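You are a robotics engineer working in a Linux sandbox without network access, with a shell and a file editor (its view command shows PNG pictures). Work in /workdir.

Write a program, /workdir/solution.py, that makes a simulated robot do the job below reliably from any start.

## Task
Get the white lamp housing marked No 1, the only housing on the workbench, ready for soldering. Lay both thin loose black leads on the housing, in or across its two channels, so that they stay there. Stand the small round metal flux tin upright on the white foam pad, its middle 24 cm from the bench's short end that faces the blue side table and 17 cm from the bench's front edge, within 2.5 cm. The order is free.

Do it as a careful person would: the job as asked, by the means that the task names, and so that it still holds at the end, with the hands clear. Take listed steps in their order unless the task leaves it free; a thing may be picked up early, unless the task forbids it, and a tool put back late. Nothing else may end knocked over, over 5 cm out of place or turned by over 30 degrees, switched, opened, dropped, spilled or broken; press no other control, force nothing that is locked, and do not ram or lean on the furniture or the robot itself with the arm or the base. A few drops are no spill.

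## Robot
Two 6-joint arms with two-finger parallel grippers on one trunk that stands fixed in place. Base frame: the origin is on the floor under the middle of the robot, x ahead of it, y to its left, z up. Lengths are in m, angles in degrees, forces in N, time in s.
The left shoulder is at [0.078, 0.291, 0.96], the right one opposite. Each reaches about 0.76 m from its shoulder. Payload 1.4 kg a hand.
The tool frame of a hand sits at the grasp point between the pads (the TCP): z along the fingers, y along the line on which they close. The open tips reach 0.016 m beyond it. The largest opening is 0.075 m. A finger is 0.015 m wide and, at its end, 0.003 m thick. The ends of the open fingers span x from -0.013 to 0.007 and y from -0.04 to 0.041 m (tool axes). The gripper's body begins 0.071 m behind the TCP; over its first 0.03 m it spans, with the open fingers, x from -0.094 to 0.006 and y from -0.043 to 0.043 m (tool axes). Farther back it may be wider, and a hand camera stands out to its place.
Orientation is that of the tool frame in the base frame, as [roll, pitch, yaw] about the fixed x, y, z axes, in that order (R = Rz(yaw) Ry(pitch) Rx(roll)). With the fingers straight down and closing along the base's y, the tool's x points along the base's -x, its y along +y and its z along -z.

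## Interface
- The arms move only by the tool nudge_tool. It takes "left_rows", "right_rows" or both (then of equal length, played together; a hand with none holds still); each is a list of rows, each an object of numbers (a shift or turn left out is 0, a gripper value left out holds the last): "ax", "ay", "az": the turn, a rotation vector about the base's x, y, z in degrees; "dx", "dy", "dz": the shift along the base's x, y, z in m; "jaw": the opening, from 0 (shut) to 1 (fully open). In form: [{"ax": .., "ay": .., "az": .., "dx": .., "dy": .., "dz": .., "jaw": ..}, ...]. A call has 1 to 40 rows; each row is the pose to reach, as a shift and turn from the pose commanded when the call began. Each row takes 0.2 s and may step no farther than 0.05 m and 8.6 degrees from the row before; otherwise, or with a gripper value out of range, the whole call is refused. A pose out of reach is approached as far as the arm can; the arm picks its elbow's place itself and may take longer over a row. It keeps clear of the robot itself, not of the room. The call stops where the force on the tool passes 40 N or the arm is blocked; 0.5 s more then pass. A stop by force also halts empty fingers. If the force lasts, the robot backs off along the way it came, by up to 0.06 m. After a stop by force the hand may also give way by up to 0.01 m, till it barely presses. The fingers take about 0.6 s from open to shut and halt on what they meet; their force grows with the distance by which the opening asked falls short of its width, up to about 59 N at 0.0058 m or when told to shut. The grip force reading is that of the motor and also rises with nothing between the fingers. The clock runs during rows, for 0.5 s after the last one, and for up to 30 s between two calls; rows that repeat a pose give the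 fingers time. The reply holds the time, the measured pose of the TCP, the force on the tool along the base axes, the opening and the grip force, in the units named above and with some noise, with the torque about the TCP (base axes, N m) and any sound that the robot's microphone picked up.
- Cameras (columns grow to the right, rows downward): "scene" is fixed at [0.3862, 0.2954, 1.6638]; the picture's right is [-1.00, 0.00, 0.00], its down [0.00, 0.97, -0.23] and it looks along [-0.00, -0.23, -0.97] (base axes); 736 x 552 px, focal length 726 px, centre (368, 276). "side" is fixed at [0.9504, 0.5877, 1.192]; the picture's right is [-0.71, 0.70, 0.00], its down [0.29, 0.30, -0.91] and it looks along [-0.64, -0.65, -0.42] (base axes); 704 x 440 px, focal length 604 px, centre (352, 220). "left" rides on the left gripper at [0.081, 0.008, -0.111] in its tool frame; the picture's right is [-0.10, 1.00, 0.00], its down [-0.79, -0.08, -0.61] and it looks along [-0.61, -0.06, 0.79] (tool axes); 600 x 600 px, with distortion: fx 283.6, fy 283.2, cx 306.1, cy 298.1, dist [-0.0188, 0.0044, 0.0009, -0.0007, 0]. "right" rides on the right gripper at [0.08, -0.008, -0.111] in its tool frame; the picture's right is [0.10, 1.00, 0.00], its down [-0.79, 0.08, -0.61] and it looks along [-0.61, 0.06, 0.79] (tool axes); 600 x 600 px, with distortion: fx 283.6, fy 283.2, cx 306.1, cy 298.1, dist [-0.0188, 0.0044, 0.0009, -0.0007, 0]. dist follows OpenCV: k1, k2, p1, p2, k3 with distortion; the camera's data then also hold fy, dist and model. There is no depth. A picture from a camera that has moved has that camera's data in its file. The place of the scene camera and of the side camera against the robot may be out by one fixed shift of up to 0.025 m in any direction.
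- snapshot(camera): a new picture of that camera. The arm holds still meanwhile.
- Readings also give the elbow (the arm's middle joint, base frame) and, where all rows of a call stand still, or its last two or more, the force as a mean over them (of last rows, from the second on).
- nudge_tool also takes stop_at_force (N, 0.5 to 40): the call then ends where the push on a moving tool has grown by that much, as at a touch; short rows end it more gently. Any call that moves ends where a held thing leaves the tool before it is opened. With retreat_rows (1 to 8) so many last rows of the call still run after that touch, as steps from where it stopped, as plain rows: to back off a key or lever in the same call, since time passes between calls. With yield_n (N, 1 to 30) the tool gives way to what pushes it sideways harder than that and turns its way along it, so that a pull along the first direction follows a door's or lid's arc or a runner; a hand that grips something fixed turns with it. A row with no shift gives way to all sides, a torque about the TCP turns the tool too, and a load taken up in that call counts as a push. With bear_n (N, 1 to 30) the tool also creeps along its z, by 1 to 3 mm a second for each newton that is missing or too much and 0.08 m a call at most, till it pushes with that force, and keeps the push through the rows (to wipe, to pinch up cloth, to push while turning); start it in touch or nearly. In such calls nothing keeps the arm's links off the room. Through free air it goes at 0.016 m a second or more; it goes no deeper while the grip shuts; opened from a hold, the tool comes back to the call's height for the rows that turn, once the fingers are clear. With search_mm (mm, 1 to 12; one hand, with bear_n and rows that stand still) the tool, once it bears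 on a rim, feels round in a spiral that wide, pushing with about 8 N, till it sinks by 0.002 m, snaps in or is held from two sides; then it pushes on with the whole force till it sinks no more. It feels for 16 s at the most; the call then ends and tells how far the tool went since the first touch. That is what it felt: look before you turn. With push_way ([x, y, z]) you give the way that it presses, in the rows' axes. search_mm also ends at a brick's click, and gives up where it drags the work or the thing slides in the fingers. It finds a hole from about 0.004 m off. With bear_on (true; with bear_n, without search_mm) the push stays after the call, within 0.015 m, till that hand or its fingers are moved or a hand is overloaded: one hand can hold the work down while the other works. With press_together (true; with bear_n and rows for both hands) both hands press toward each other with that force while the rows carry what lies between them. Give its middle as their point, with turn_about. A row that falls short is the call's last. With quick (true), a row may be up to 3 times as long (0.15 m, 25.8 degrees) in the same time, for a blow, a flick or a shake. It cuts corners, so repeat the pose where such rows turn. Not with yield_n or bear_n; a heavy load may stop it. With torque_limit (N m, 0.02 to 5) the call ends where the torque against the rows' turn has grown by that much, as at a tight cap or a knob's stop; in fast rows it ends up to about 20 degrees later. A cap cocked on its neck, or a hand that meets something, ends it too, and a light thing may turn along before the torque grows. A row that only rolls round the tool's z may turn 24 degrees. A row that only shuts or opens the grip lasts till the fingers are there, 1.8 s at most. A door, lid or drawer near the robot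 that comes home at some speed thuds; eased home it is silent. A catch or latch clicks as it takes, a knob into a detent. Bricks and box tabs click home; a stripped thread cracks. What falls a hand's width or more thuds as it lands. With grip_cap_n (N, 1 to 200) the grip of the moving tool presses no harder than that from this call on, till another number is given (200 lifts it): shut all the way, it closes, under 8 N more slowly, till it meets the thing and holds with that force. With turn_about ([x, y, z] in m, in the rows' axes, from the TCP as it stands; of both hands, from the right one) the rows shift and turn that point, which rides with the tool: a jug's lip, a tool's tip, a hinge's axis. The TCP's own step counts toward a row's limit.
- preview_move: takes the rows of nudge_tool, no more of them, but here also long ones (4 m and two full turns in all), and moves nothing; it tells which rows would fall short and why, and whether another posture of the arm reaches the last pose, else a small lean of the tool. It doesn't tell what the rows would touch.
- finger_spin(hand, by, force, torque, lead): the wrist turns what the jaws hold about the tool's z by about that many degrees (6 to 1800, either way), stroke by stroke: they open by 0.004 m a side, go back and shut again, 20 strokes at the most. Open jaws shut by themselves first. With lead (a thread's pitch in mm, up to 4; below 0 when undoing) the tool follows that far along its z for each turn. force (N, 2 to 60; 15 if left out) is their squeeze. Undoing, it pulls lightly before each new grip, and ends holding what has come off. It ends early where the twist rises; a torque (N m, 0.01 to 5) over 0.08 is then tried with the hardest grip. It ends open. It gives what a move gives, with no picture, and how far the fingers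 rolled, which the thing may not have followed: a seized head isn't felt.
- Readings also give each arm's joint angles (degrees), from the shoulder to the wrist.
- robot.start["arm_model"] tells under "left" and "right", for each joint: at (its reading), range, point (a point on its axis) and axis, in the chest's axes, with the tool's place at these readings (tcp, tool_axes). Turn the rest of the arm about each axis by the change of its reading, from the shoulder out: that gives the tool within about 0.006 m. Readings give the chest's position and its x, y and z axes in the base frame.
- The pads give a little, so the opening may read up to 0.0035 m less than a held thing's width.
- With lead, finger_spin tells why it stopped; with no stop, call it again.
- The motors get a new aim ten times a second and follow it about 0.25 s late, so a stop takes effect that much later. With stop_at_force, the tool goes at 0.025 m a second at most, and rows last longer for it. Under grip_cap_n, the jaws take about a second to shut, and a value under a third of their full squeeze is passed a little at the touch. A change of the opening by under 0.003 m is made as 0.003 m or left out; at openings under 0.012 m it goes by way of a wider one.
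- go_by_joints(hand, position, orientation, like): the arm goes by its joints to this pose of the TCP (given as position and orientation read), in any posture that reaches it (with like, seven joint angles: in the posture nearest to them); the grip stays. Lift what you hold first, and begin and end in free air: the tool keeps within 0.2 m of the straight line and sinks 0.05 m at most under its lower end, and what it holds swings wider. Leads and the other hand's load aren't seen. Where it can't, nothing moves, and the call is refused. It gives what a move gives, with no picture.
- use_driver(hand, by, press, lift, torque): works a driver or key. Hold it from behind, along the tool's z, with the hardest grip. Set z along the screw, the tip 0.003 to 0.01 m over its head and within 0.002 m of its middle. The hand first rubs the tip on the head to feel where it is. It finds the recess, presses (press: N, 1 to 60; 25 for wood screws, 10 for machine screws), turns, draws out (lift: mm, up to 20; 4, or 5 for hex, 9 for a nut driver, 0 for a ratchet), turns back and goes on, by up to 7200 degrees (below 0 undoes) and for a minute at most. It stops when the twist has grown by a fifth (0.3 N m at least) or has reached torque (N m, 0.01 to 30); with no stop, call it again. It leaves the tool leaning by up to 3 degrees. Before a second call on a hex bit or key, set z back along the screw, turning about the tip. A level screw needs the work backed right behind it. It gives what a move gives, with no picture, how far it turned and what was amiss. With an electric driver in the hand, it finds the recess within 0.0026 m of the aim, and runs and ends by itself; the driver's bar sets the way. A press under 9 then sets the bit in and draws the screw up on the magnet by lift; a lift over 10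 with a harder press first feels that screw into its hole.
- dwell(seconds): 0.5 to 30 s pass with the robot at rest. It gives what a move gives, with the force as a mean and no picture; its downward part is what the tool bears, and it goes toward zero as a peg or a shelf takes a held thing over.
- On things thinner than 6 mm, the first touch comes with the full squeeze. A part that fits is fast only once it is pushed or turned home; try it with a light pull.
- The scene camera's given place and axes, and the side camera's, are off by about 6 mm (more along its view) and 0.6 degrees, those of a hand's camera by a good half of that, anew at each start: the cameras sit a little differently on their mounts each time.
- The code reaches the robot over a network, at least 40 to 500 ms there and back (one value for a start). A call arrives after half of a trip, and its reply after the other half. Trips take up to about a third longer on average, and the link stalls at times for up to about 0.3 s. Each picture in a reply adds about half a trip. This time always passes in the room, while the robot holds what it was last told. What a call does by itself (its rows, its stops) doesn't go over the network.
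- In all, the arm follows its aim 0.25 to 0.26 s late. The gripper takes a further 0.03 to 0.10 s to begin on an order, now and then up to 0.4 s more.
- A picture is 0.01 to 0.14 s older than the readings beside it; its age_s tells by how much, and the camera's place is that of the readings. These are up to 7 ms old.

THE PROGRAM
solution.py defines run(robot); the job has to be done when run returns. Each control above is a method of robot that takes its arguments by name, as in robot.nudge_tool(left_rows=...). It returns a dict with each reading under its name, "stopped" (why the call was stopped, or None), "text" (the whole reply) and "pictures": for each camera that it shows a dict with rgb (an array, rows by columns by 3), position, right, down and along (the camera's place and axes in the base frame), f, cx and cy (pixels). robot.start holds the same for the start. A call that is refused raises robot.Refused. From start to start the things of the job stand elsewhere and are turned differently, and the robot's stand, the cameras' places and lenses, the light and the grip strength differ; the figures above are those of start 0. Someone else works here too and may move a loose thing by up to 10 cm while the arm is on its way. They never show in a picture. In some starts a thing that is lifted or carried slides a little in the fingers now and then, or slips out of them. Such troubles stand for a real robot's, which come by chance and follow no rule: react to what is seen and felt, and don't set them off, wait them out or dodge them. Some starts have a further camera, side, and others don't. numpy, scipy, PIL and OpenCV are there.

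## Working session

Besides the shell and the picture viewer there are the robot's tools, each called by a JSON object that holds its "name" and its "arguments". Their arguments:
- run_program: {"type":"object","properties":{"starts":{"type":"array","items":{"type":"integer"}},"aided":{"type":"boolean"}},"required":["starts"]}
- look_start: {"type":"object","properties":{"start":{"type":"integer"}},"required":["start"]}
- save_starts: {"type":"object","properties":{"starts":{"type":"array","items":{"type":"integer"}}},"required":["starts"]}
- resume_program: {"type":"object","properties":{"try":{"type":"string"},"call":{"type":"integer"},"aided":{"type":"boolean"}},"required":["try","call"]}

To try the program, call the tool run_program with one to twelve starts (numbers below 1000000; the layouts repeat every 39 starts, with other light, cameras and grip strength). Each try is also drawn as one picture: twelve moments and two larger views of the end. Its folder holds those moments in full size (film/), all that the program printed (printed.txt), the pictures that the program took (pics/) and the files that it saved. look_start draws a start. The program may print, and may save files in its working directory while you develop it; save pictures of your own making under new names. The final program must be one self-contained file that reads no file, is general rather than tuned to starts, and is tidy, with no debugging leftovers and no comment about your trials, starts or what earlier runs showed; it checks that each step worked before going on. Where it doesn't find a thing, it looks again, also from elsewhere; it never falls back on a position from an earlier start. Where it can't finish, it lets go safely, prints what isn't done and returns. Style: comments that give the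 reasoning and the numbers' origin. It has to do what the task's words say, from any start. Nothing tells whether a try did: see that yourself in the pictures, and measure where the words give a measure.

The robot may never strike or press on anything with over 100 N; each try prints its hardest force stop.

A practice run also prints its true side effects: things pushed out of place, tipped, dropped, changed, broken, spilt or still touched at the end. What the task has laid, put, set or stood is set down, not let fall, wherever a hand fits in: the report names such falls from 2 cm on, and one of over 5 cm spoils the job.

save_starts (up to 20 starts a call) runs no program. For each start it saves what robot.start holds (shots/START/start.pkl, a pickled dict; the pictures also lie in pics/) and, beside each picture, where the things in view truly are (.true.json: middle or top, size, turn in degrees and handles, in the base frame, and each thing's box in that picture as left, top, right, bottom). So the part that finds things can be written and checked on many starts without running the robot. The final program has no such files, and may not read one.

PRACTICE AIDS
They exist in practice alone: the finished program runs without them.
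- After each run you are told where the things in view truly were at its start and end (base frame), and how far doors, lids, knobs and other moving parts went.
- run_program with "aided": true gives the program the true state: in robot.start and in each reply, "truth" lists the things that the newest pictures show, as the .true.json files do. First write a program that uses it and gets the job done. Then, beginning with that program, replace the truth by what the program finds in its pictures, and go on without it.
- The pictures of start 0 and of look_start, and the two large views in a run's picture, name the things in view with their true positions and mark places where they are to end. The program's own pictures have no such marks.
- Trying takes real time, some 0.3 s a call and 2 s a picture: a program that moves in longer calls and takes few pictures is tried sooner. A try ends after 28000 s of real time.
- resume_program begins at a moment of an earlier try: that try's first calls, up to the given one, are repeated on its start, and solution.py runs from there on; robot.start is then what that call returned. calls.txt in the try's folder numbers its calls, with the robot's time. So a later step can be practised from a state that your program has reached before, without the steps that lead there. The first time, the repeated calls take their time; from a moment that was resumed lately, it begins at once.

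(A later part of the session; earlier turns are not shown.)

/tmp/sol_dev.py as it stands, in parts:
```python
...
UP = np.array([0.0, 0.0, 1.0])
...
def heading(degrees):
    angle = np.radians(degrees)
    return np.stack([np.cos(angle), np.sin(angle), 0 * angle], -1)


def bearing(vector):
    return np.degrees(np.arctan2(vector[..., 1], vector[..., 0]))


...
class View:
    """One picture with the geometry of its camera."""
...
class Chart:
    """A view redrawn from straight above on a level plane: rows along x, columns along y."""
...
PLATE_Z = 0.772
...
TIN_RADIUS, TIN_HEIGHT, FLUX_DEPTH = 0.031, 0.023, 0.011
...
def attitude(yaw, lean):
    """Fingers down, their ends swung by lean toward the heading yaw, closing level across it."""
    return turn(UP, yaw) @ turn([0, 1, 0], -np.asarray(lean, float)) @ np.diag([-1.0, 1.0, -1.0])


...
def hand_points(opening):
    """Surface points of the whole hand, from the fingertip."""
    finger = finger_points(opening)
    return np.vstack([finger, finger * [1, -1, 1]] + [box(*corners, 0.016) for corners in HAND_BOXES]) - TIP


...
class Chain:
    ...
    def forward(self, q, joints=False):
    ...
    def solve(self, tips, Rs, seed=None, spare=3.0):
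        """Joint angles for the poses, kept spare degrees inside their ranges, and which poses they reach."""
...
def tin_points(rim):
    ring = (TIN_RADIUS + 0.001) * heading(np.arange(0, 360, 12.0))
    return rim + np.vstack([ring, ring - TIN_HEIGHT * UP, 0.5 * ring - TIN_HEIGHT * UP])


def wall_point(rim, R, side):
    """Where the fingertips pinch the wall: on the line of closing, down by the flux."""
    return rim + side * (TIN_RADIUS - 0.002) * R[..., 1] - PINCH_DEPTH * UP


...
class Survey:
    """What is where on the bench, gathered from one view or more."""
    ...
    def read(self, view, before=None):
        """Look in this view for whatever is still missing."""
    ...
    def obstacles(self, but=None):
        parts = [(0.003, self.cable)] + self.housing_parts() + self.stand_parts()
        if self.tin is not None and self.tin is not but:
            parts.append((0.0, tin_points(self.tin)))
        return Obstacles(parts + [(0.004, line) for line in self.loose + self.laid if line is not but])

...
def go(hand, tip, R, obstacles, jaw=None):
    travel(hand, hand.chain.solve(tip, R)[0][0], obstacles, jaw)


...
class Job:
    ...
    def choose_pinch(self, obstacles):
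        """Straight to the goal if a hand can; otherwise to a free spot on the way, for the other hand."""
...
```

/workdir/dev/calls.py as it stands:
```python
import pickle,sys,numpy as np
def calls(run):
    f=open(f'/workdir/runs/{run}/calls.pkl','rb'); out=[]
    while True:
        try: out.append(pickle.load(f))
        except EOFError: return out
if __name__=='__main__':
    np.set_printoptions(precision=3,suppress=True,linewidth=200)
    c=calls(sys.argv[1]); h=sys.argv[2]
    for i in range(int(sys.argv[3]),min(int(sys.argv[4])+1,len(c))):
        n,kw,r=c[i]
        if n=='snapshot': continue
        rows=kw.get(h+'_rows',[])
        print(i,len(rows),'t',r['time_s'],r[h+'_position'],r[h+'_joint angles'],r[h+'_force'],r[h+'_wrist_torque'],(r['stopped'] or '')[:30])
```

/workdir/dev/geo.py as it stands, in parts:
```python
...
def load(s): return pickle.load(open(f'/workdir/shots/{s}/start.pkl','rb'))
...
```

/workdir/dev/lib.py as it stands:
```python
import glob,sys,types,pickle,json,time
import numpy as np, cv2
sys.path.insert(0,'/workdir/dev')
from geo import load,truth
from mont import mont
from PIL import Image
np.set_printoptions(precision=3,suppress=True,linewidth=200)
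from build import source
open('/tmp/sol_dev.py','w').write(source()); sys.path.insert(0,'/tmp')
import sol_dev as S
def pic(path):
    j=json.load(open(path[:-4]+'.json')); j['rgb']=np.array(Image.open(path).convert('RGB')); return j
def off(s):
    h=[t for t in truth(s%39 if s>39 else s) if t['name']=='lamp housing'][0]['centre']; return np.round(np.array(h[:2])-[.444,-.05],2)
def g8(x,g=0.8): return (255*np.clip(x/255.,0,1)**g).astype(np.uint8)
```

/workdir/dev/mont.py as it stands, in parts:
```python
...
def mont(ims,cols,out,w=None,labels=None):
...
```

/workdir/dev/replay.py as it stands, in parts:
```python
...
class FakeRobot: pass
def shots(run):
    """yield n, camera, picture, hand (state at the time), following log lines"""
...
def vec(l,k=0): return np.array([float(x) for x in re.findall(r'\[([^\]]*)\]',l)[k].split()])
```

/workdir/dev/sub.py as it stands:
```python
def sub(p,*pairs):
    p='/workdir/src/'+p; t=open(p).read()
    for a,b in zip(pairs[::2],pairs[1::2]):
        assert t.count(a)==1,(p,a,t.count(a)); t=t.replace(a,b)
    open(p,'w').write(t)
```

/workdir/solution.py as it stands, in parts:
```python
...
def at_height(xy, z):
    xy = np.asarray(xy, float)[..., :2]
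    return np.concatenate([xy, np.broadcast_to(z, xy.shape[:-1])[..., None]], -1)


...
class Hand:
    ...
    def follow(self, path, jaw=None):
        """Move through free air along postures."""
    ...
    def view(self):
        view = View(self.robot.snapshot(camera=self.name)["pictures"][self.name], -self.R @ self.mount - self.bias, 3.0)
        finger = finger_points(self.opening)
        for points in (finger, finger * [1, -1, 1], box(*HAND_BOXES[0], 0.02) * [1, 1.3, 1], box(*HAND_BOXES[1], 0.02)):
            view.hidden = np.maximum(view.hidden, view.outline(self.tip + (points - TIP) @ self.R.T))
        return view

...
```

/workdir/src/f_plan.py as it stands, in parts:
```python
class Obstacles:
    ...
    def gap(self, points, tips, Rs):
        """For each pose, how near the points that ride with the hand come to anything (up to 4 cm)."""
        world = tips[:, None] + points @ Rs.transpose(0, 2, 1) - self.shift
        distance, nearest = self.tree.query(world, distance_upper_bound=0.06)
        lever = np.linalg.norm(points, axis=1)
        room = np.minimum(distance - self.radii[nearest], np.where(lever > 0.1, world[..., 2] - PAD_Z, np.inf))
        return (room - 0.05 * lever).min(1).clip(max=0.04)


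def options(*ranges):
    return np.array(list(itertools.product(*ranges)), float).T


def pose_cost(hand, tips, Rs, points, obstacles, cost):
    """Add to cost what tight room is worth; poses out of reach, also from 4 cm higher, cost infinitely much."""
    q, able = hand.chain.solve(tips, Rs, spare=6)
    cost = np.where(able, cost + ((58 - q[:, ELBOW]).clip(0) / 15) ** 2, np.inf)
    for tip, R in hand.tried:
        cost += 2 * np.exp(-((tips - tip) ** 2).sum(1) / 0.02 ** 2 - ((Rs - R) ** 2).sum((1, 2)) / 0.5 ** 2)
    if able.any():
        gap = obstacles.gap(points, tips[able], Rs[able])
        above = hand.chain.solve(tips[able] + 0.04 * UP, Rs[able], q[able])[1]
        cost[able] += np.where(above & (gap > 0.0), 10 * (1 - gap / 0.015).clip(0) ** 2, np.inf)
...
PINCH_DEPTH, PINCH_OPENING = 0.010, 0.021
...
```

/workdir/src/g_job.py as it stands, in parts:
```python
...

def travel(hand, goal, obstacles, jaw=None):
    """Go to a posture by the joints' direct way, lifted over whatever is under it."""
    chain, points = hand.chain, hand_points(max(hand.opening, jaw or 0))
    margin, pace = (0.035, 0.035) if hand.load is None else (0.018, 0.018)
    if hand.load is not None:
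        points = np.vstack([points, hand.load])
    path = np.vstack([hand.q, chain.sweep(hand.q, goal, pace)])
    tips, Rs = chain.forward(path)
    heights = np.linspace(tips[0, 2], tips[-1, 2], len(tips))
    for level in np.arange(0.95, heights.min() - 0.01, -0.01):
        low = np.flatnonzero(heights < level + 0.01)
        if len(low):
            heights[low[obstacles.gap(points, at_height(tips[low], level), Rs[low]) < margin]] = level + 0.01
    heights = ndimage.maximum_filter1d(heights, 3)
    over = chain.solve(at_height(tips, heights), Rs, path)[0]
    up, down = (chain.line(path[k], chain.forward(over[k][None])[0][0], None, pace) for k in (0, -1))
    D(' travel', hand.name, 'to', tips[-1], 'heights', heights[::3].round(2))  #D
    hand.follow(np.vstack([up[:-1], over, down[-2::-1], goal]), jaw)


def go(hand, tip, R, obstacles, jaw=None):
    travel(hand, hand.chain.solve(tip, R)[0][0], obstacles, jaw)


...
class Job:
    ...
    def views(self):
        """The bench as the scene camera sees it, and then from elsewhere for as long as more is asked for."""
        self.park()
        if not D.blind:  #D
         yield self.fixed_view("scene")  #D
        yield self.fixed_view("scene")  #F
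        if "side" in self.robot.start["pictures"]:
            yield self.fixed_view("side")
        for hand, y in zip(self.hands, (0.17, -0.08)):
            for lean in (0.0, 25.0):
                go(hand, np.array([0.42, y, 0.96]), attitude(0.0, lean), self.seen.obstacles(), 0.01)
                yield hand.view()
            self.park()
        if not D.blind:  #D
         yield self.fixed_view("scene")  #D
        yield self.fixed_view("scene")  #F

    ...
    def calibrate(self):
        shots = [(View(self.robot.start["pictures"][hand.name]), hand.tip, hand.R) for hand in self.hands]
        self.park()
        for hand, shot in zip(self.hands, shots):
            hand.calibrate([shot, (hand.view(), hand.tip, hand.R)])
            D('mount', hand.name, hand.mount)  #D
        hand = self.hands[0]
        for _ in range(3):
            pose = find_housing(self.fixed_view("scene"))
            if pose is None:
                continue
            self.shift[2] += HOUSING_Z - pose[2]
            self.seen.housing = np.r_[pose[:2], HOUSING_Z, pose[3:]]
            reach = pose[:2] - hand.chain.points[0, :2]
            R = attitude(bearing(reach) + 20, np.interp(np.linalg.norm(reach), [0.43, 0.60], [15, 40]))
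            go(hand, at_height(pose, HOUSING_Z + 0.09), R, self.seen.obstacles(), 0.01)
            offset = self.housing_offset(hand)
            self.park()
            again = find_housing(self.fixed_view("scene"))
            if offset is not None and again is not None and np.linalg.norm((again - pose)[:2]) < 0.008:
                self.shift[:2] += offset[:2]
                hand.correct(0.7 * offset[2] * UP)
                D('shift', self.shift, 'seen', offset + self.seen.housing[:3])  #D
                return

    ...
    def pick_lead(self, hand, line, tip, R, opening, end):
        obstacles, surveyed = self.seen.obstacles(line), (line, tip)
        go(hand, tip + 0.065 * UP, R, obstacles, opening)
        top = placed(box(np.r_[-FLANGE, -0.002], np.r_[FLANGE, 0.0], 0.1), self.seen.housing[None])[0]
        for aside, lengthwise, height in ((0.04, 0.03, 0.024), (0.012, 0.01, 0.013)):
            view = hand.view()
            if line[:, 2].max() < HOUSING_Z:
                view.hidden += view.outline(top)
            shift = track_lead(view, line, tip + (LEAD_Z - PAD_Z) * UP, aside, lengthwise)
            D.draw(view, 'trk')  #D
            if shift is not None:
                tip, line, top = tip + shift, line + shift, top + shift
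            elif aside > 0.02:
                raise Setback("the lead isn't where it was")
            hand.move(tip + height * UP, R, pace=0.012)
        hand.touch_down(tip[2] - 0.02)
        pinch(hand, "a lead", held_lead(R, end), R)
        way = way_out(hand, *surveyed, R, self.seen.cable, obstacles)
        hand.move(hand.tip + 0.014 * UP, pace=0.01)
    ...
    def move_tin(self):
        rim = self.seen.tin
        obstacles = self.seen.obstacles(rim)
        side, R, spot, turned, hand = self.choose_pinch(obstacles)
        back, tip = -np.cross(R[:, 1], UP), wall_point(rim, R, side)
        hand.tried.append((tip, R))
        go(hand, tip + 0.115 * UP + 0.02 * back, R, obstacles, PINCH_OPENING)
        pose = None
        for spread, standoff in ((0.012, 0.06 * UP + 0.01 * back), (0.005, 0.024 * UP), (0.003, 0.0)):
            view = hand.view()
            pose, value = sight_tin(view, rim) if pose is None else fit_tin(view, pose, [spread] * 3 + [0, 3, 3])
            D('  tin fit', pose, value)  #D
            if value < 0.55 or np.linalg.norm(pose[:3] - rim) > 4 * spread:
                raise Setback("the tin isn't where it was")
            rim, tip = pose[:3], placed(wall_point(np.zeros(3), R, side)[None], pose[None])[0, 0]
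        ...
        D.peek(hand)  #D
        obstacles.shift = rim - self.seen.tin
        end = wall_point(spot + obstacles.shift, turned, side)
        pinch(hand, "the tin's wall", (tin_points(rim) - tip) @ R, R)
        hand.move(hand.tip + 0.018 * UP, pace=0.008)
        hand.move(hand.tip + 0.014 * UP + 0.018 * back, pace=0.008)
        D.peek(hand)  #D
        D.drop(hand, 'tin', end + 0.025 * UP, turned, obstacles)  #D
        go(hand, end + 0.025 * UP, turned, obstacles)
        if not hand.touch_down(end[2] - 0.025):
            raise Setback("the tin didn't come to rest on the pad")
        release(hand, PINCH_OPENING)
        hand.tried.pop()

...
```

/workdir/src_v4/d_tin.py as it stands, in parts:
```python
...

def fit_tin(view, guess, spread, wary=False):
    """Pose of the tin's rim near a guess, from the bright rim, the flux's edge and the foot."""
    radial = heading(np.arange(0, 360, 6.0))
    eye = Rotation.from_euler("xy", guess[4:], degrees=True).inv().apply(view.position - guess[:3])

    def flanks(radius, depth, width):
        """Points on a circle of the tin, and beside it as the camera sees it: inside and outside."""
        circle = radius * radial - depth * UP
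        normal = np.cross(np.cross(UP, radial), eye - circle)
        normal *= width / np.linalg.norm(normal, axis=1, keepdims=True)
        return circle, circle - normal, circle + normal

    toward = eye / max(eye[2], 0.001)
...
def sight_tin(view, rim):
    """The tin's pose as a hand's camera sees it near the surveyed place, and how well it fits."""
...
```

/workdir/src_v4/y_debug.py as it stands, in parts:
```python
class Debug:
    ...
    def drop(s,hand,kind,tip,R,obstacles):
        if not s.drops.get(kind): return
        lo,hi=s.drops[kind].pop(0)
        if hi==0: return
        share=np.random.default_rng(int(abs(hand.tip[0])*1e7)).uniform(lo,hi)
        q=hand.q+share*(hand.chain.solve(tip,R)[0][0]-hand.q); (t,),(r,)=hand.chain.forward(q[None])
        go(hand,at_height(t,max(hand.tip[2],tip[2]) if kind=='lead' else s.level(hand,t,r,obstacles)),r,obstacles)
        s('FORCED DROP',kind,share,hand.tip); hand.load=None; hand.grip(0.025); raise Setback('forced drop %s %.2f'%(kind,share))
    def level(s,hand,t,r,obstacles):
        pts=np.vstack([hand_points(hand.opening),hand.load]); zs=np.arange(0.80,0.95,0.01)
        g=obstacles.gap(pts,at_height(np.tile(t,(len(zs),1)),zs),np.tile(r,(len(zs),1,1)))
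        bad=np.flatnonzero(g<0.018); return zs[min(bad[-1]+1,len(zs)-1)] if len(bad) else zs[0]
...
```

View /workdir/view/a.png

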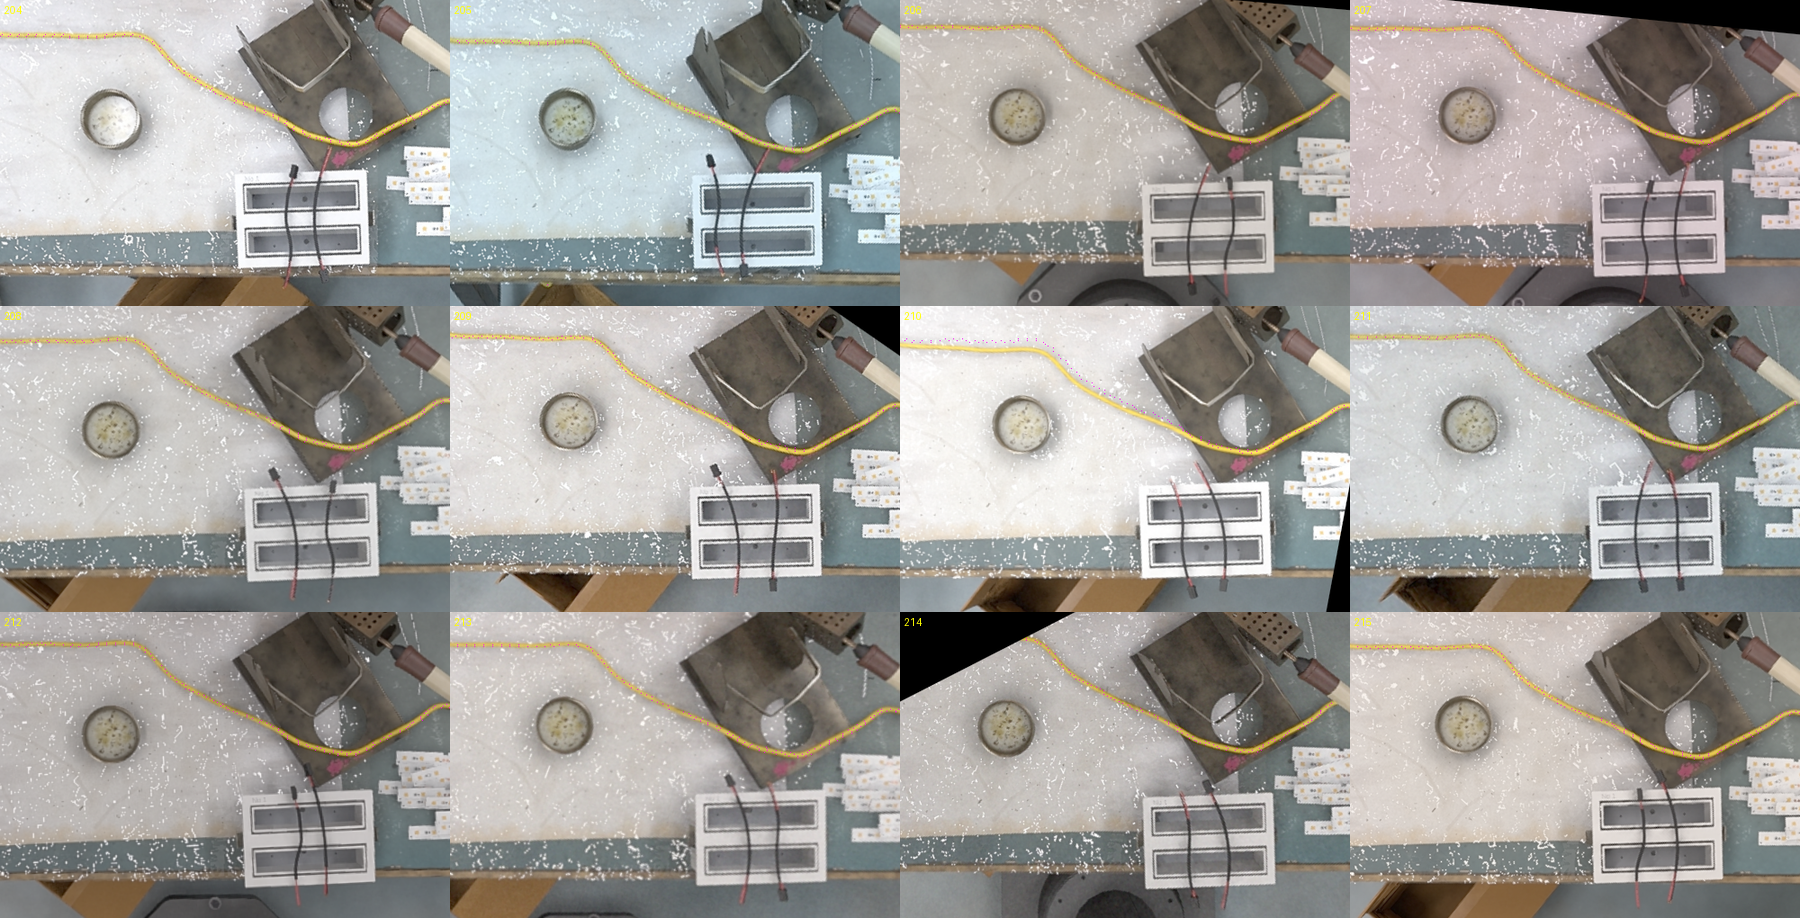

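```bash
cd /workdir; for d in runs/016* runs/019* runs/021*; do if grep -q 'slipped' $d/log.txt; then echo == $d; grep -E '^      #|gripped|SETBACK|plan' $d/log.txt | grep -B4 'slipped' | cut -c1-120; fi; done; cat dev/tinov.py
```

```text
== runs/016_start104
      #22 t40 l [0.5248 0.2629 0.7791] aim [0.002 0. 0.007] F [-6. 0. -1.] op 0.0027 
      #23 t41 l [0.5256 0.2627 0.8516] aim [0.002 0.001 0.008] F [-1. -0. -3.] op 0.0027 
place plan [0.4389 -0.0312 0.811] (1, 17)
      #24 t43 l [0.5179 0.2005 0.8541] aim [-0.08 -0.232 0.007] F [-0. 0. -0.] op 0 stopped in row 5 (left hand): the he
SETBACK the thing slipped from the fingers
== runs/016_start105
      #45 t95 l [0.547 0.0762 0.7857] aim [0.007 -0.002 0.01] F [2. -1. -2.] op 0.0024 
      #46 t97 l [0.5491 0.0759 0.8537] aim [0.001 0.002 0.007] F [2. -2. -2.] op 0.0024 
place plan [0.436 -0.0845 0.811] (-8, 24)
      #47 t99 l [0.5145 0.0097 0.8572] aim [-0.08 -0.095 0.003] F [-0. 1. -1.] op 0 stopped in row 6 (left hand): the he
SETBACK the thing slipped from the fingers
== runs/019_start119
      #23 t45 l [0.5554 0.162 0.8531] aim [-0. -0.003 0.007] F [-1. 0. -2.] op 0.0027 
  held end 0.07844 True planned 0.07
place plan 1.528 [0.4975 -0.0681 0.811] (-2, 31)
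      #25 t48 l [0.5512 0.0711 0.8544] aim [-0.055 -0.14 -0.009] F [1. -0. 1.] op 0 stopped in row 7 (left hand): the he
SETBACK the thing slipped from the fingers
--
      #89 t149 r [0.6124 -0.137 0.7792] aim [-0.004 0.001 -0.009] F [-0. -0. 1.] op 0.0212 
      #91 t150 r [0.6137 -0.1368 0.7799] aim [-0.006 0. -0.01] F [-0. -2. 2.] op 0.0045 
  gripped 0.0045
      #92 t152 r [0.6133 -0.138 0.7985] aim [0.004 0.003 0.01] F [0. -0. 0.] op 0 stopped in row 3 (right hand): the hel
SETBACK the thing slipped from the fingers
--
  gripped 0.0029
      #107 t180 r [0.6119 -0.1403 0.799] aim [0.005 0.002 0.013] F [0. -0. -4.] op 0.0025 
      #108 t182 r [0.5975 -0.1528 0.8127] aim [-0.001 -0.001 0.004] F [9. 2. -3.] op 0.0025 
      #110 t184 r [0.6043 -0.1463 0.9017] aim [-0.006 0.251 -0.118] F [-5. -0. -1.] op 0 stopped in row 6 (right hand): 
SETBACK the thing slipped from the fingers
== runs/021_start204
      #70 t129 r [0.6133 -0.0302 0.7978] aim [-0.006 -0. -0.013] F [-1. 1. 2.] op 0.0039 
  gripped 0.0039
      #71 t130 r [0.6113 -0.0313 0.8113] aim [0.004 0.005 0.016] F [0. -1. -4.] op 0.0037 
      #72 t133 r [0.5972 -0.0436 0.8248] aim [0.002 -0.001 0.007] F [-0. -0. -0.] op 0 stopped in row 3 (right hand): th
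SETBACK the thing slipped from the fingers
== runs/021_start205
  gripped 0.0039
      #72 t167 r [0.6131 -0.1371 0.7984] aim [0.004 0.003 0.012] F [0. -0. -3.] op 0.0039 
      #73 t168 r [0.598 -0.1495 0.81] aim [0. -0.002 0.007] F [4. 2. -2.] op 0.0039 
      #75 t171 r [0.602 -0.1484 0.887] aim [-0.014 0.28 -0.102] F [-0. 0. 0.] op 0 stopped in row 5 (right hand): the he
SETBACK the thing slipped from the fingers
== runs/021_start207
  gripped 0.0039
      #72 t122 r [0.5019 -0.0336 0.8115] aim [0.004 0.005 0.01] F [-1. -1. -5.] op 0.0036 
      #73 t123 r [0.4908 -0.0488 0.8245] aim [-0.003 -0. 0.004] F [7. 3. -3.] op 0.0036 
      #75 t125 r [0.4926 -0.0482 0.9206] aim [-0.009 0.291 -0.118] F [0. -0. -1.] op 0 stopped in row 6 (right hand): th
SETBACK the thing slipped from the fingers
== runs/021_start209
      #69 t124 r [0.6089 -0.092 0.7835] aim [-0.003 -0.003 -0.01] F [-0. 0. 2.] op 0.004 
  gripped 0.004
      #70 t125 r [0.6081 -0.0926 0.7994] aim [0.005 -0.001 0.013] F [-0. 2. -2.] op 0.0056 
      #71 t126 r [0.6083 -0.0916 0.8024] aim [-0.014 -0.016 0.015] F [6. 1. 1.] op 0 stopped in row 1 (right hand): the 
SETBACK the thing slipped from the fingers
== runs/021_start210
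      #51 t100 l [0.609 0.2044 0.8514] aim [0.001 -0.002 0.01] F [-6. 4. -2.] op 0.0023 
  held end 0.06201 True planned 0.058
place plan 5.35e-32 [0.481 -0.0173 0.811] (-1, 38)
      #53 t103 l [0.5954 0.1591 0.8518] aim [-0.117 -0.176 0.003] F [-0. 1. 1.] op 0 stopped in row 4 (left hand): the h
SETBACK the thing slipped from the fingers
# usage: tinov.py RUN first last : logged tin fits drawn in the hand pictures
from replay import *
ims=[];lab=[]
for run in sys.argv[1].split(','):
  for n,cam,g,h,l in shots(run):
    f=[x for x in l if x.startswith('  tin fit')]
    if not f: continue
    pose=vec(f[0]); v=S.View(g(),-h.R@h.mount-h.bias)
    im=cv2.resize(g8(v.rgb,0.7),None,fx=2,fy=2,interpolation=cv2.INTER_CUBIC)
    ring=S.heading(np.arange(0,360,10.0))
    for pts,c in ((S.TIN_RADIUS*ring,(0,255,0)),((S.TIN_RADIUS-.002)*ring-S.TIN_HEIGHT*S.UP,(255,0,0))):
        for p in v.project(S.placed(pts,pose[None])[0]): cv2.circle(im,tuple(np.int32(2*p+0.5)),1,c,-1)
    c=np.int32(2*v.project(pose[:3])); im=np.pad(im,((200,200),(200,200),(0,0)))
    ims.append(Image.fromarray(im[c[1]:c[1]+400,c[0]:c[0]+400])); lab.append(f'{run[9:]}#{n} {f[0].split()[-1][:4]} t{pose[4]:.0f},{pose[5]:.0f}')
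a,b=int(sys.argv[2]),int(sys.argv[3])
mont(ims[a:b],5,'/workdir/view/a.png',w=360,labels=lab[a:b])
```

```bash
cd /workdir; grep -h -c '' runs/021*/log.txt | head -1; grep -H SETBACK runs/00[5-9]*/log.txt runs/01[0-69]*/log.txt runs/021*/log.txt | grep -v slipped | cut -c1-140 | sort | uniq -c; cd dev; cat > moved.py <<'E'
from replay import *
for d in sorted(sum([glob.glob('/workdir/runs/'+g) for g in sys.argv[1].split(',')],[])):
    run=d.split('/')[-1]; L=open(d+'/log.txt').read().splitlines(); sh=vec([l for l in L if l.startswith('shift')][0])
    s=S.Survey(); s.read(S.View(pic(d+'/pics/000_scene.png'),sh))
    out=[]
    a=[l.mean(0)[:2] for l in s.loose]; t=s.tin; H=s.housing
    for k,l in enumerate([l for l in L if l.startswith('survey housing')][:3]):
        loose=[np.array(list(map(float,x.split())))[:2] for x in re.findall(r'\[([^\]]*)\]',l.split('laid')[0].split('loose')[1])]
        dl=[int(1000*min([np.linalg.norm(p-q) for q in a] or [9])) for p in loose]
        if max(dl+[0])>8: out.append(f'{k}:lead{dl}')
        if t is not None and np.linalg.norm(vec(l,1)[:2]-t[:2])>0.006: out.append(f'{k}:tin {1000*np.linalg.norm(vec(l,1)[:2]-t[:2]):.0f}')
        if H is not None and np.linalg.norm(vec(l,0)[:2]-H[:2])>0.006: out.append(f'{k}:housing')
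    if out: print(run,len(a),*out,'slip' if any('slipped' in l for l in L) else '',flush=True)
E
python3 moved.py '016*,019*,021*'
```

```text
319
      4 runs/011_start17/log.txt:SETBACK the lead isn't where it was
      1 runs/011_start28/log.txt:SETBACK stopped in row 22 (left hand): the force on the tool passed its limit at 40 N (the readings are from after 
      4 runs/012_start17/log.txt:SETBACK the fingers didn't close on a lead
      1 runs/012_start17/log.txt:SETBACK the housing isn't where it was
      2 runs/012_start17/log.txt:SETBACK the lead isn't where it was
      3 runs/012_start28/log.txt:SETBACK the fingers didn't close on the tin's wall
      1 runs/012_start28/log.txt:SETBACK the housing isn't where it was
      1 runs/016_start28/log.txt:SETBACK the housing isn't where it was
      1 runs/016_start28/log.txt:SETBACK the lead isn't where it was
      2 runs/021_start205/log.txt:SETBACK the tin isn't where it was
016_start104 2 1:lead[70, 3] 2:lead[14] slip
016_start105 2 2:lead[44] slip
016_start109 2 0:lead[0, 21] 1:lead[21] 
019_start119 2 1:lead[52, 0] slip
019_start132 2 0:lead[0, 0, 511] 1:lead[0, 511] 
019_start138 2 0:lead[283, 0, 3] 1:lead[283, 4] 
021_start204 0 0:lead[9000, 9000] 1:lead[9000] slip
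021_start210 2 2:lead[71, 227] slip
```

```bash
cd /workdir; grep -E '^survey|offset|SETBACK|  track|plan|held end|^  housing' runs/016_start28/log.txt | cut -c1-210 | head -40; cd dev; python3 tinov.py 021_start205 3 13
```

```text
  housing [0.4322 -0.0563 0.7994 92.0096 0. 0.] 0.1462 0.689
  housing [0.4429 -0.0718 0.824 93.8611 -3.0341 -6.852] 0.1714 0.6837
  housing [0.4322 -0.0562 0.8109 91.9768 0. 0.] 0.1528 0.6875
  housing [0.434 -0.0679 0.811 92.0094 0. 0.] 0.1523 0.6873
survey housing [0.434 -0.0679 0.811 92.0094 0. 0.] tin [0.5728 -0.1277 0.795] goal [0.5526 0.1471] loose ([0.6356 0.1609], [0.4969 0.0888]) laid ()
lead plan 0.4225 left [0.4967 0.0886 0.762] (-52, 24) 0.026
  track -0.015 -0.012 -2 seen 1 cover 1
  track 0 0.0016 -2 seen 1 cover 1
place plan [0.4333 -0.0483 0.811] (-4, 24)
  housing [0.4415 -0.0714 0.8217 93.3962 -3.4909 -7.069] 0.1612 0.6737
  offset [0.0019 -0.0007 0.0086]
  housing [0.4336 -0.068 0.8106 91.9939 0. 0.] 0.1589 0.6901
survey housing [0.4337 -0.068 0.811 91.9939 0. 0.] tin [0.5729 -0.1277 0.795] goal [0.5526 0.1471] loose ([0.6357 0.1608]) laid ([0.4308 -0.06])
lead plan 3.589 left [0.6133 0.1338 0.762] (23, 31) 0.0305
  track 0.02 -0.012 -4 seen 1 cover 1
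  track 0 -0.012 10 seen 1 cover 0.3089
SETBACK the lead isn't where it was
  housing [0.4336 -0.068 0.8107 91.9339 0. 0.] 0.1586 0.6901
survey housing [0.4336 -0.068 0.811 91.9339 0. 0.] tin [0.5729 -0.1277 0.795] goal [0.5526 0.1471] loose ([0.6349 0.1604]) laid ([0.4308 -0.0596])
lead plan 4.95 left [0.6128 0.1332 0.762] (38, 38) 0.026
  track 0.03 -0.012 -2 seen 1 cover 1
  track 0 -0.0036 -4 seen 0.7911 cover 1
place plan [0.3994 -0.0909 0.811] (-8, 38)
  housing [0.404 -0.0842 0.8455 95.139 -3.9519 1.7369] 0.1087 0.4469
  offset [-0.029 -0.0146 0.0352]
SETBACK the housing isn't where it was
  housing [0.4336 -0.068 0.8106 91.9881 0. 0.] 0.1589 0.6891
survey housing [0.4337 -0.068 0.811 91.9881 0. 0.] tin [0.5728 -0.1277 0.795] goal [0.5526 0.1471] loose ([0.6429 0.1569]) laid ([0.4308 -0.0596])
lead plan 6.727 left [0.617 0.1316 0.762] (2, 31) 0.035
  track 0.02 -0.012 -6 seen 1 cover 1
  track 0 -0.0016 -8 seen 0.6793 cover 1
place plan [0.3982 -0.09 0.811] (-9, 31)
  housing [0.438 -0.0728 0.824 93.2275 -4.4386 -6.1714] 0.1189 0.6057
  offset [-0.0001 -0.0016 0.0105]
  housing [0.433 -0.0681 0.8117 91.9127 0. 0.] 0.16 0.6622
survey housing [0.4329 -0.0681 0.811 91.9127 0. 0.] tin [0.5729 -0.1277 0.795] goal [0.5526 0.1471] loose () laid ([0.4392 -0.0893], [0.431 -0.0601])
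tin plan 3.444 right 1 (48, 49) [0.5526 0.1471 0.785] (48, 49)
  housing [0.433 -0.0681 0.8115 91.8912 0. 0.] 0.1573 0.6629
survey housing [0.4329 -0.0681 0.811 91.8912 0. 0.] tin [0.5579 0.1434 0.785] goal [0.5526 0.1471] loose () laid ([0.4391 -0.0893], [0.43 -0.0601])
```

View /workdir/view/a.png

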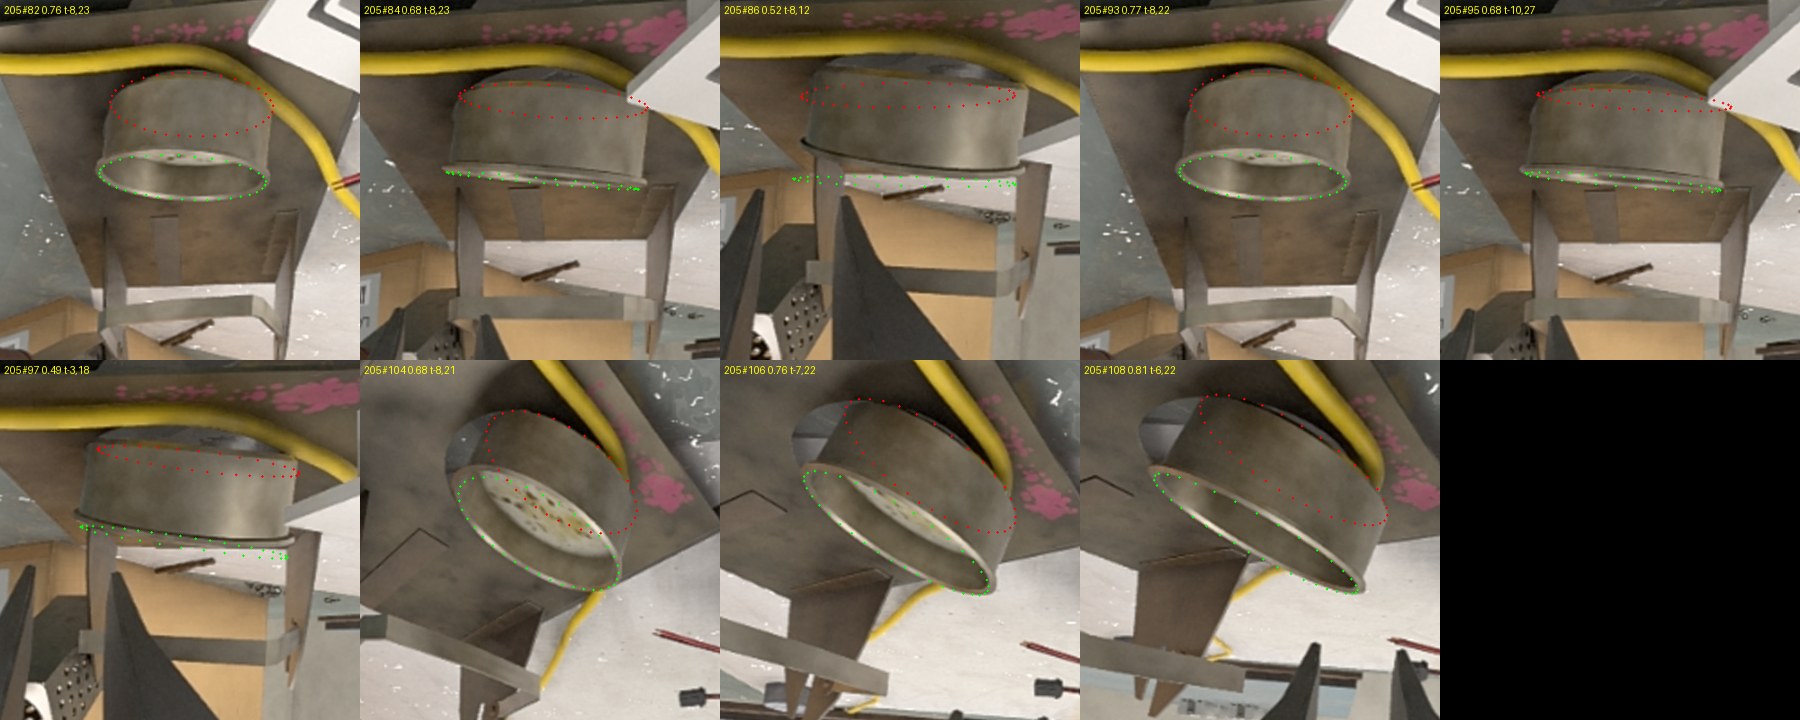

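```bash
cd /workdir/dev; cat > corridor.py <<'E'
# planned tin carry over the obstacles, from above
from replay import *
ims=[];lab=[]
for d in sorted(sum([glob.glob('/workdir/runs/'+g) for g in sys.argv[1].split(',')],[])):
    run=d.split('/')[-1]; L=open(d+'/log.txt').read().splitlines(); sh=vec([l for l in L if l.startswith('shift')][0])
    sc=[(g,l) for n,cam,g,h,l in shots(run) if cam=='scene']
    g=[g for g,l in sc if any(x.startswith('tin plan') for x in l)][0]
    r=FakeRobot(); r.start=calls(run)[0][2]; job=S.Job(r); v=S.View(g(),sh); job.seen.read(v); seen=job.seen
    ob=seen.obstacles(seen.tin); side,R,spot,turned,hand=job.choose_pinch(ob)
    back,tip=-np.cross(R[:,1],S.UP),S.wall_point(seen.tin,R,side)
    hand.load=(S.tin_points(seen.tin)-tip)@R; hand.opening=0.004
    hand.q=hand.chain.solve(tip+0.032*S.UP+0.018*back,R)[0][0]
    rec=[]; hand.follow=lambda path,jaw=None: rec.append(path)
    t0=time.time(); S.go(hand,S.wall_point(spot,turned,side)+0.025*S.UP,turned,ob); dt=time.time()-t0
    tips,Rs=hand.chain.forward(rec[0]); mid=tips+Rs@hand.load.mean(0)
    gap=ob.gap(np.vstack([S.hand_points(0.004),hand.load]),tips,Rs)
    H=seen.housing; ch=S.Chart(v,0.80,[H[:2]+[-0.07,-0.16],H[:2]+[0.25,0.3]],0.001); im=g8(ch.rgb,0.7).copy()
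    P=lambda p: tuple(np.int32((p[:2]-ch.low)[::-1]/0.001))
    for p in ob.tree.data:
        if p[2]>0.79: cv2.circle(im,P(p),1,(0,0,255),-1)
    for p in mid: cv2.circle(im,P(p),31,(255,0,0),1); cv2.circle(im,P(p),2,(0,160,0),-1)
    print(run,hand.name,'z',(1000*(mid[:,2]-0.762)).round().astype(int),'gap %.0f'%(1000*gap.min()),'elbow %.0f'%rec[0][:,2].min(),'%.1fs'%dt)
    ims.append(Image.fromarray(im[::-1,::-1])); lab.append(run[9:])
mont(ims,3,'/workdir/view/a.png',w=520,labels=lab)
E
python3 corridor.py '021_start20[5-8],021_start21[15]'
```

```text
021_start205 right z [ 66  83  99 116 133 133 123 103 103 123 123 123 123 123 123 113  73  73  73  63  63  43  33] gap 8 elbow 44 0.1s
021_start206 right z [ 65  81  96 112 127 143 143 133 103 113 123 123 123 123 123 123 123  73  63  63  63  63  53  43  33] gap 4 elbow 39 0.1s
021_start207 right z [ 65  81  96 112 127 143 143 133 103 113 123 123 123 123 123 123 113  73  63  63  63  63  53  43  33] gap 5 elbow 43 0.1s
021_start208 right z [ 65  81  96 112 127 143 143 133 103 113 123 123 123 123 123 123 113  73  73  73  63  63  53  43  33] gap 4 elbow 44 0.1s
021_start211 right z [ 66  83  99 116 133 133 103 103 103 113 123 123 123 123 113  73  73  73  63  63  63  53  43  33] gap 7 elbow 37 0.1s
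021_start215 left z [ 67  85 103 103 103 123 123 123 123 123 123 103  43  43  43  36  35  34  33] gap 1 elbow 46 0.1s
```

View /workdir/view/a.png

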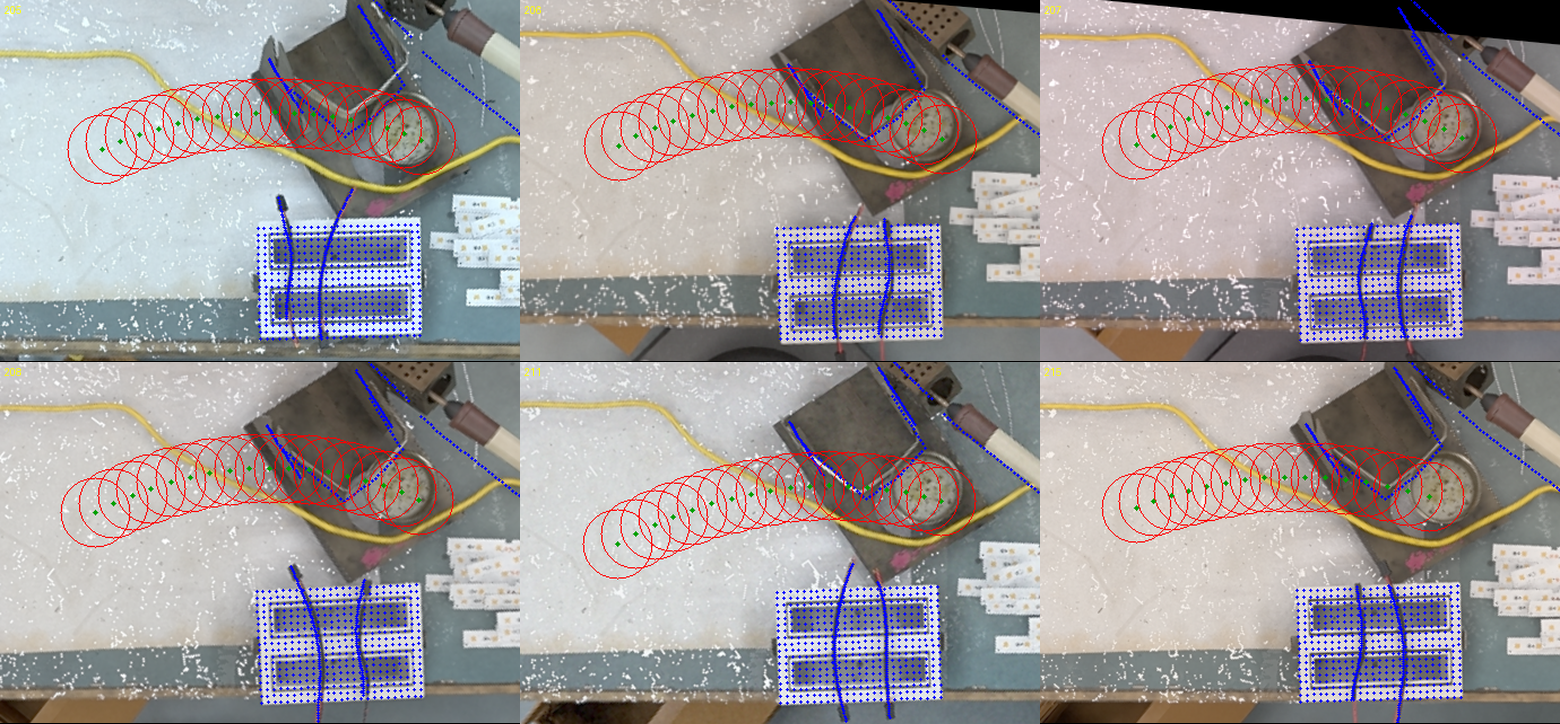

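```bash
cd /workdir; python3 - <<'E'
import sys; sys.path.insert(0,'dev')
from sub import sub
sub('f_plan.py','''        return (room - 0.05 * lever).min(1).clip(max=0.04)
''','''        return (room - 0.05 * lever).min(1).clip(max=0.04)

    def lane(self, load, tips, Rs, shoulder):
        """The path, bent toward the shoulder till the load passes over the least that is tall."""
        tall = cKDTree((self.tree.data + self.shift)[self.tree.data[:, 2] > PLATE_Z + 0.02, :2])
        aside = heading(bearing(tips[-1] - tips[0]) + 90)
        aside *= np.sign(aside @ (shoulder - tips[0]))

        def cost(path):
            distance = tall.query((path + Rs @ load.mean(0))[:, :2])[0]
            return ((TIN_RADIUS + 0.012 - distance).clip(0) ** 2).mean() + 0.003 * ((path - tips) ** 2).mean()

        share = np.linspace(0, 1, len(tips))[:, None]
        return min((tips + np.interp(share, [0, peak, 1], [0, width, 0]) * aside
                    for peak, width in options(np.arange(0.15, 0.6, 0.05), np.arange(0, 0.091, 0.005)).T), key=cost)
''')
sub('g_job.py','def travel(hand, goal, obstacles, jaw=None):','def travel(hand, goal, obstacles, jaw=None, in_lane=False):',
'''    heights = np.linspace(tips[0, 2], tips[-1, 2], len(tips))
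''','''    if in_lane:
        tips = obstacles.lane(hand.load, tips, Rs, chain.points[0])
    heights = np.linspace(tips[0, 2], tips[-1, 2], len(tips))
''','''def go(hand, tip, R, obstacles, jaw=None):
    travel(hand, hand.chain.solve(tip, R)[0][0], obstacles, jaw)''','''def go(hand, tip, R, obstacles, **manner):
    travel(hand, hand.chain.solve(tip, R)[0][0], obstacles, **manner)''',
'attitude(0.0, lean), self.seen.obstacles(), 0.01)','attitude(0.0, lean), self.seen.obstacles(), jaw=0.01)',
'R, self.seen.obstacles(), 0.01)','R, self.seen.obstacles(), jaw=0.01)',
'R, obstacles, opening)\n','R, obstacles, jaw=opening)\n',
'R, obstacles, PINCH_OPENING)','R, obstacles, jaw=PINCH_OPENING)',
'go(hand, end + 0.025 * UP, turned, obstacles)','go(hand, end + 0.025 * UP, turned, obstacles, in_lane=True)')
E
python3 dev/build.py; cd dev; sed -i 's/turned,ob); dt/turned,ob,in_lane=True); dt/' corridor.py; python3 corridor.py '021_start20[5-8],021_start21[15]'
```

```text
1342 lines
021_start205 right z [ 66  83  99 116 133 133 103 103 103 103 103 103 103  93  93  73  73  73  73  63  63  43  33] gap 8 elbow 44 0.1s
021_start206 right z [ 65  81  96 112 127 143 143 103 103 103 103 103 103 103  93  83  73  73  73  63  63  63  53  43  33] gap 4 elbow 39 0.1s
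021_start207 right z [ 65  81  96 112 127 143 143 103 103 103 103 103 103  93  83  73  73  73  63  63  63  63  53  43  33] gap 5 elbow 43 0.1s
021_start208 right z [ 65  81  96 112 127 143 143 103 103 103 103 103 103 103  93  83  73  73  73  63  63  63  53  43  33] gap 4 elbow 44 0.1s
021_start211 right z [ 66  83  99 116 133 133 103 103 103 103 103 103 103  83  73  73  73  73  63  63  63  53  43  33] gap 7 elbow 37 0.1s
021_start215 left z [ 67  85 103 103 103 103 103 103  83  63  53  53  43  38  37  36  35  34  33] gap 1 elbow 46 0.1s
```

View /workdir/view/a.png

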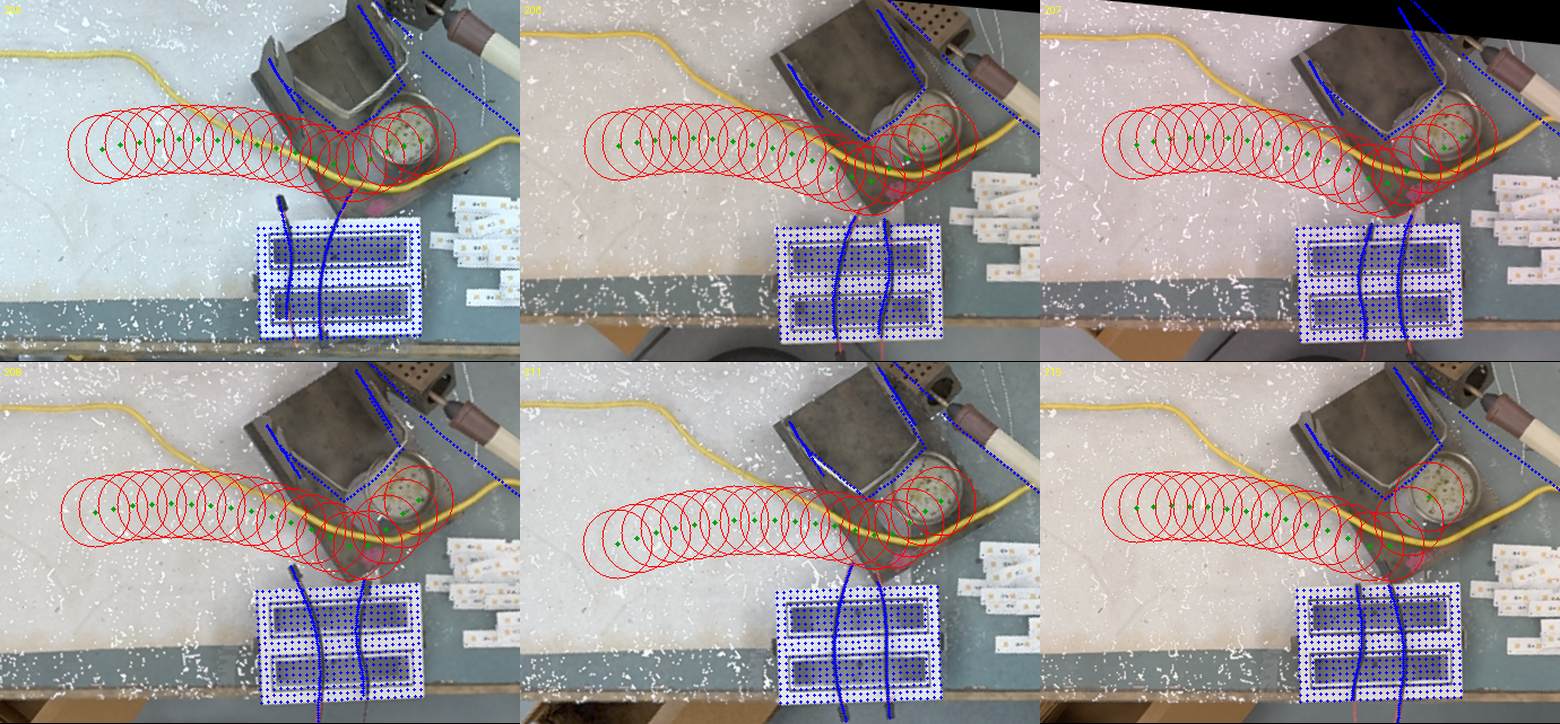

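```bash
cd /workdir; python3 - <<'E'
import sys; sys.path.insert(0,'dev')
from sub import sub
sub('g_job.py','''    heights = ndimage.maximum_filter1d(heights, 3)
''','''    heights = ndimage.maximum_filter1d(np.r_[tips[0, 2], heights[1:]], 3)
''','''            view = hand.view()
            pose, value = sight_tin(view, rim) if pose is None else fit_tin(view, pose, [spread] * 3 + [0, 3, 3])
''','''            view = hand.view()
            if pose is None:
                pose, value = sight_tin(view, rim)
            elif (eye := seen_from(view, pose))[2] > 0.1 * np.linalg.norm(eye):
                pose, value = fit_tin(view, pose, [spread] * 3 + [0, 3, 3])
''')
sub('d_tin.py','''def fit_tin(view, guess, spread, wary=False):''','''def seen_from(view, pose):
    """The camera's place in the tin's own axes."""
    return Rotation.from_euler("xy", pose[4:], degrees=True).inv().apply(view.position - pose[:3])


def fit_tin(view, guess, spread, wary=False):''','''    radial = heading(np.arange(0, 360, 6.0))
    eye = Rotation.from_euler("xy", guess[4:], degrees=True).inv().apply(view.position - guess[:3])
''','''    radial, eye = heading(np.arange(0, 360, 6.0)), seen_from(view, guess)
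''')
sub('y_debug.py',"""        q=hand.q+share*(hand.chain.solve(tip,R)[0][0]-hand.q); (t,),(r,)=hand.chain.forward(q[None])
        go(hand,at_height(t,max(hand.tip[2],tip[2]) if kind=='lead' else s.level(hand,t,r,obstacles)),r,obstacles)
""","""        rec=[]; hand.follow=lambda path,jaw=None: rec.append(path); go(hand,tip,R,obstacles,in_lane=kind=='tin'); del hand.follow
        hand.follow(rec[0][:max(1,int(share*len(rec[0])))])
""")
E
python3 dev/build.py; cd dev; python3 corridor.py '021_start20[5-8],021_start21[15]'; cd ..; echo "D.drops={'lead':[(0.3,0.9)],'tin':[(0.15,0.65)]}" >> solution.py
```

```text
1349 lines
021_start205 right z [ 67  85 103 103 103 103 103 103 103 103 103  93  93  73  73  73  73  63  63  43  33] gap 9 elbow 44 0.1s
021_start206 right z [ 67  85 103 103 103 103 103 103 103 103 103  93  83  73  73  73  63  63  63  53  43  33] gap 6 elbow 39 0.1s
021_start207 right z [ 67  85 103 103 103 103 103 103 103 103  93  83  73  73  73  63  63  63  63  53  43  33] gap 7 elbow 43 0.2s
021_start208 right z [ 67  85 103 103 103 103 103 103 103 103 103  93  83  73  73  73  63  63  63  53  43  33] gap 6 elbow 44 0.2s
021_start211 right z [ 67  85 103 103 103 103 103 103 103 103 103  83  73  73  73  73  63  63  63  53  43  33] gap 8 elbow 37 0.2s
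021_start215 left z [ 67  85 103 103 103 103 103 103  83  63  53  53  43  38  37  36  35  34  33] gap 1 elbow 46 0.1s
```

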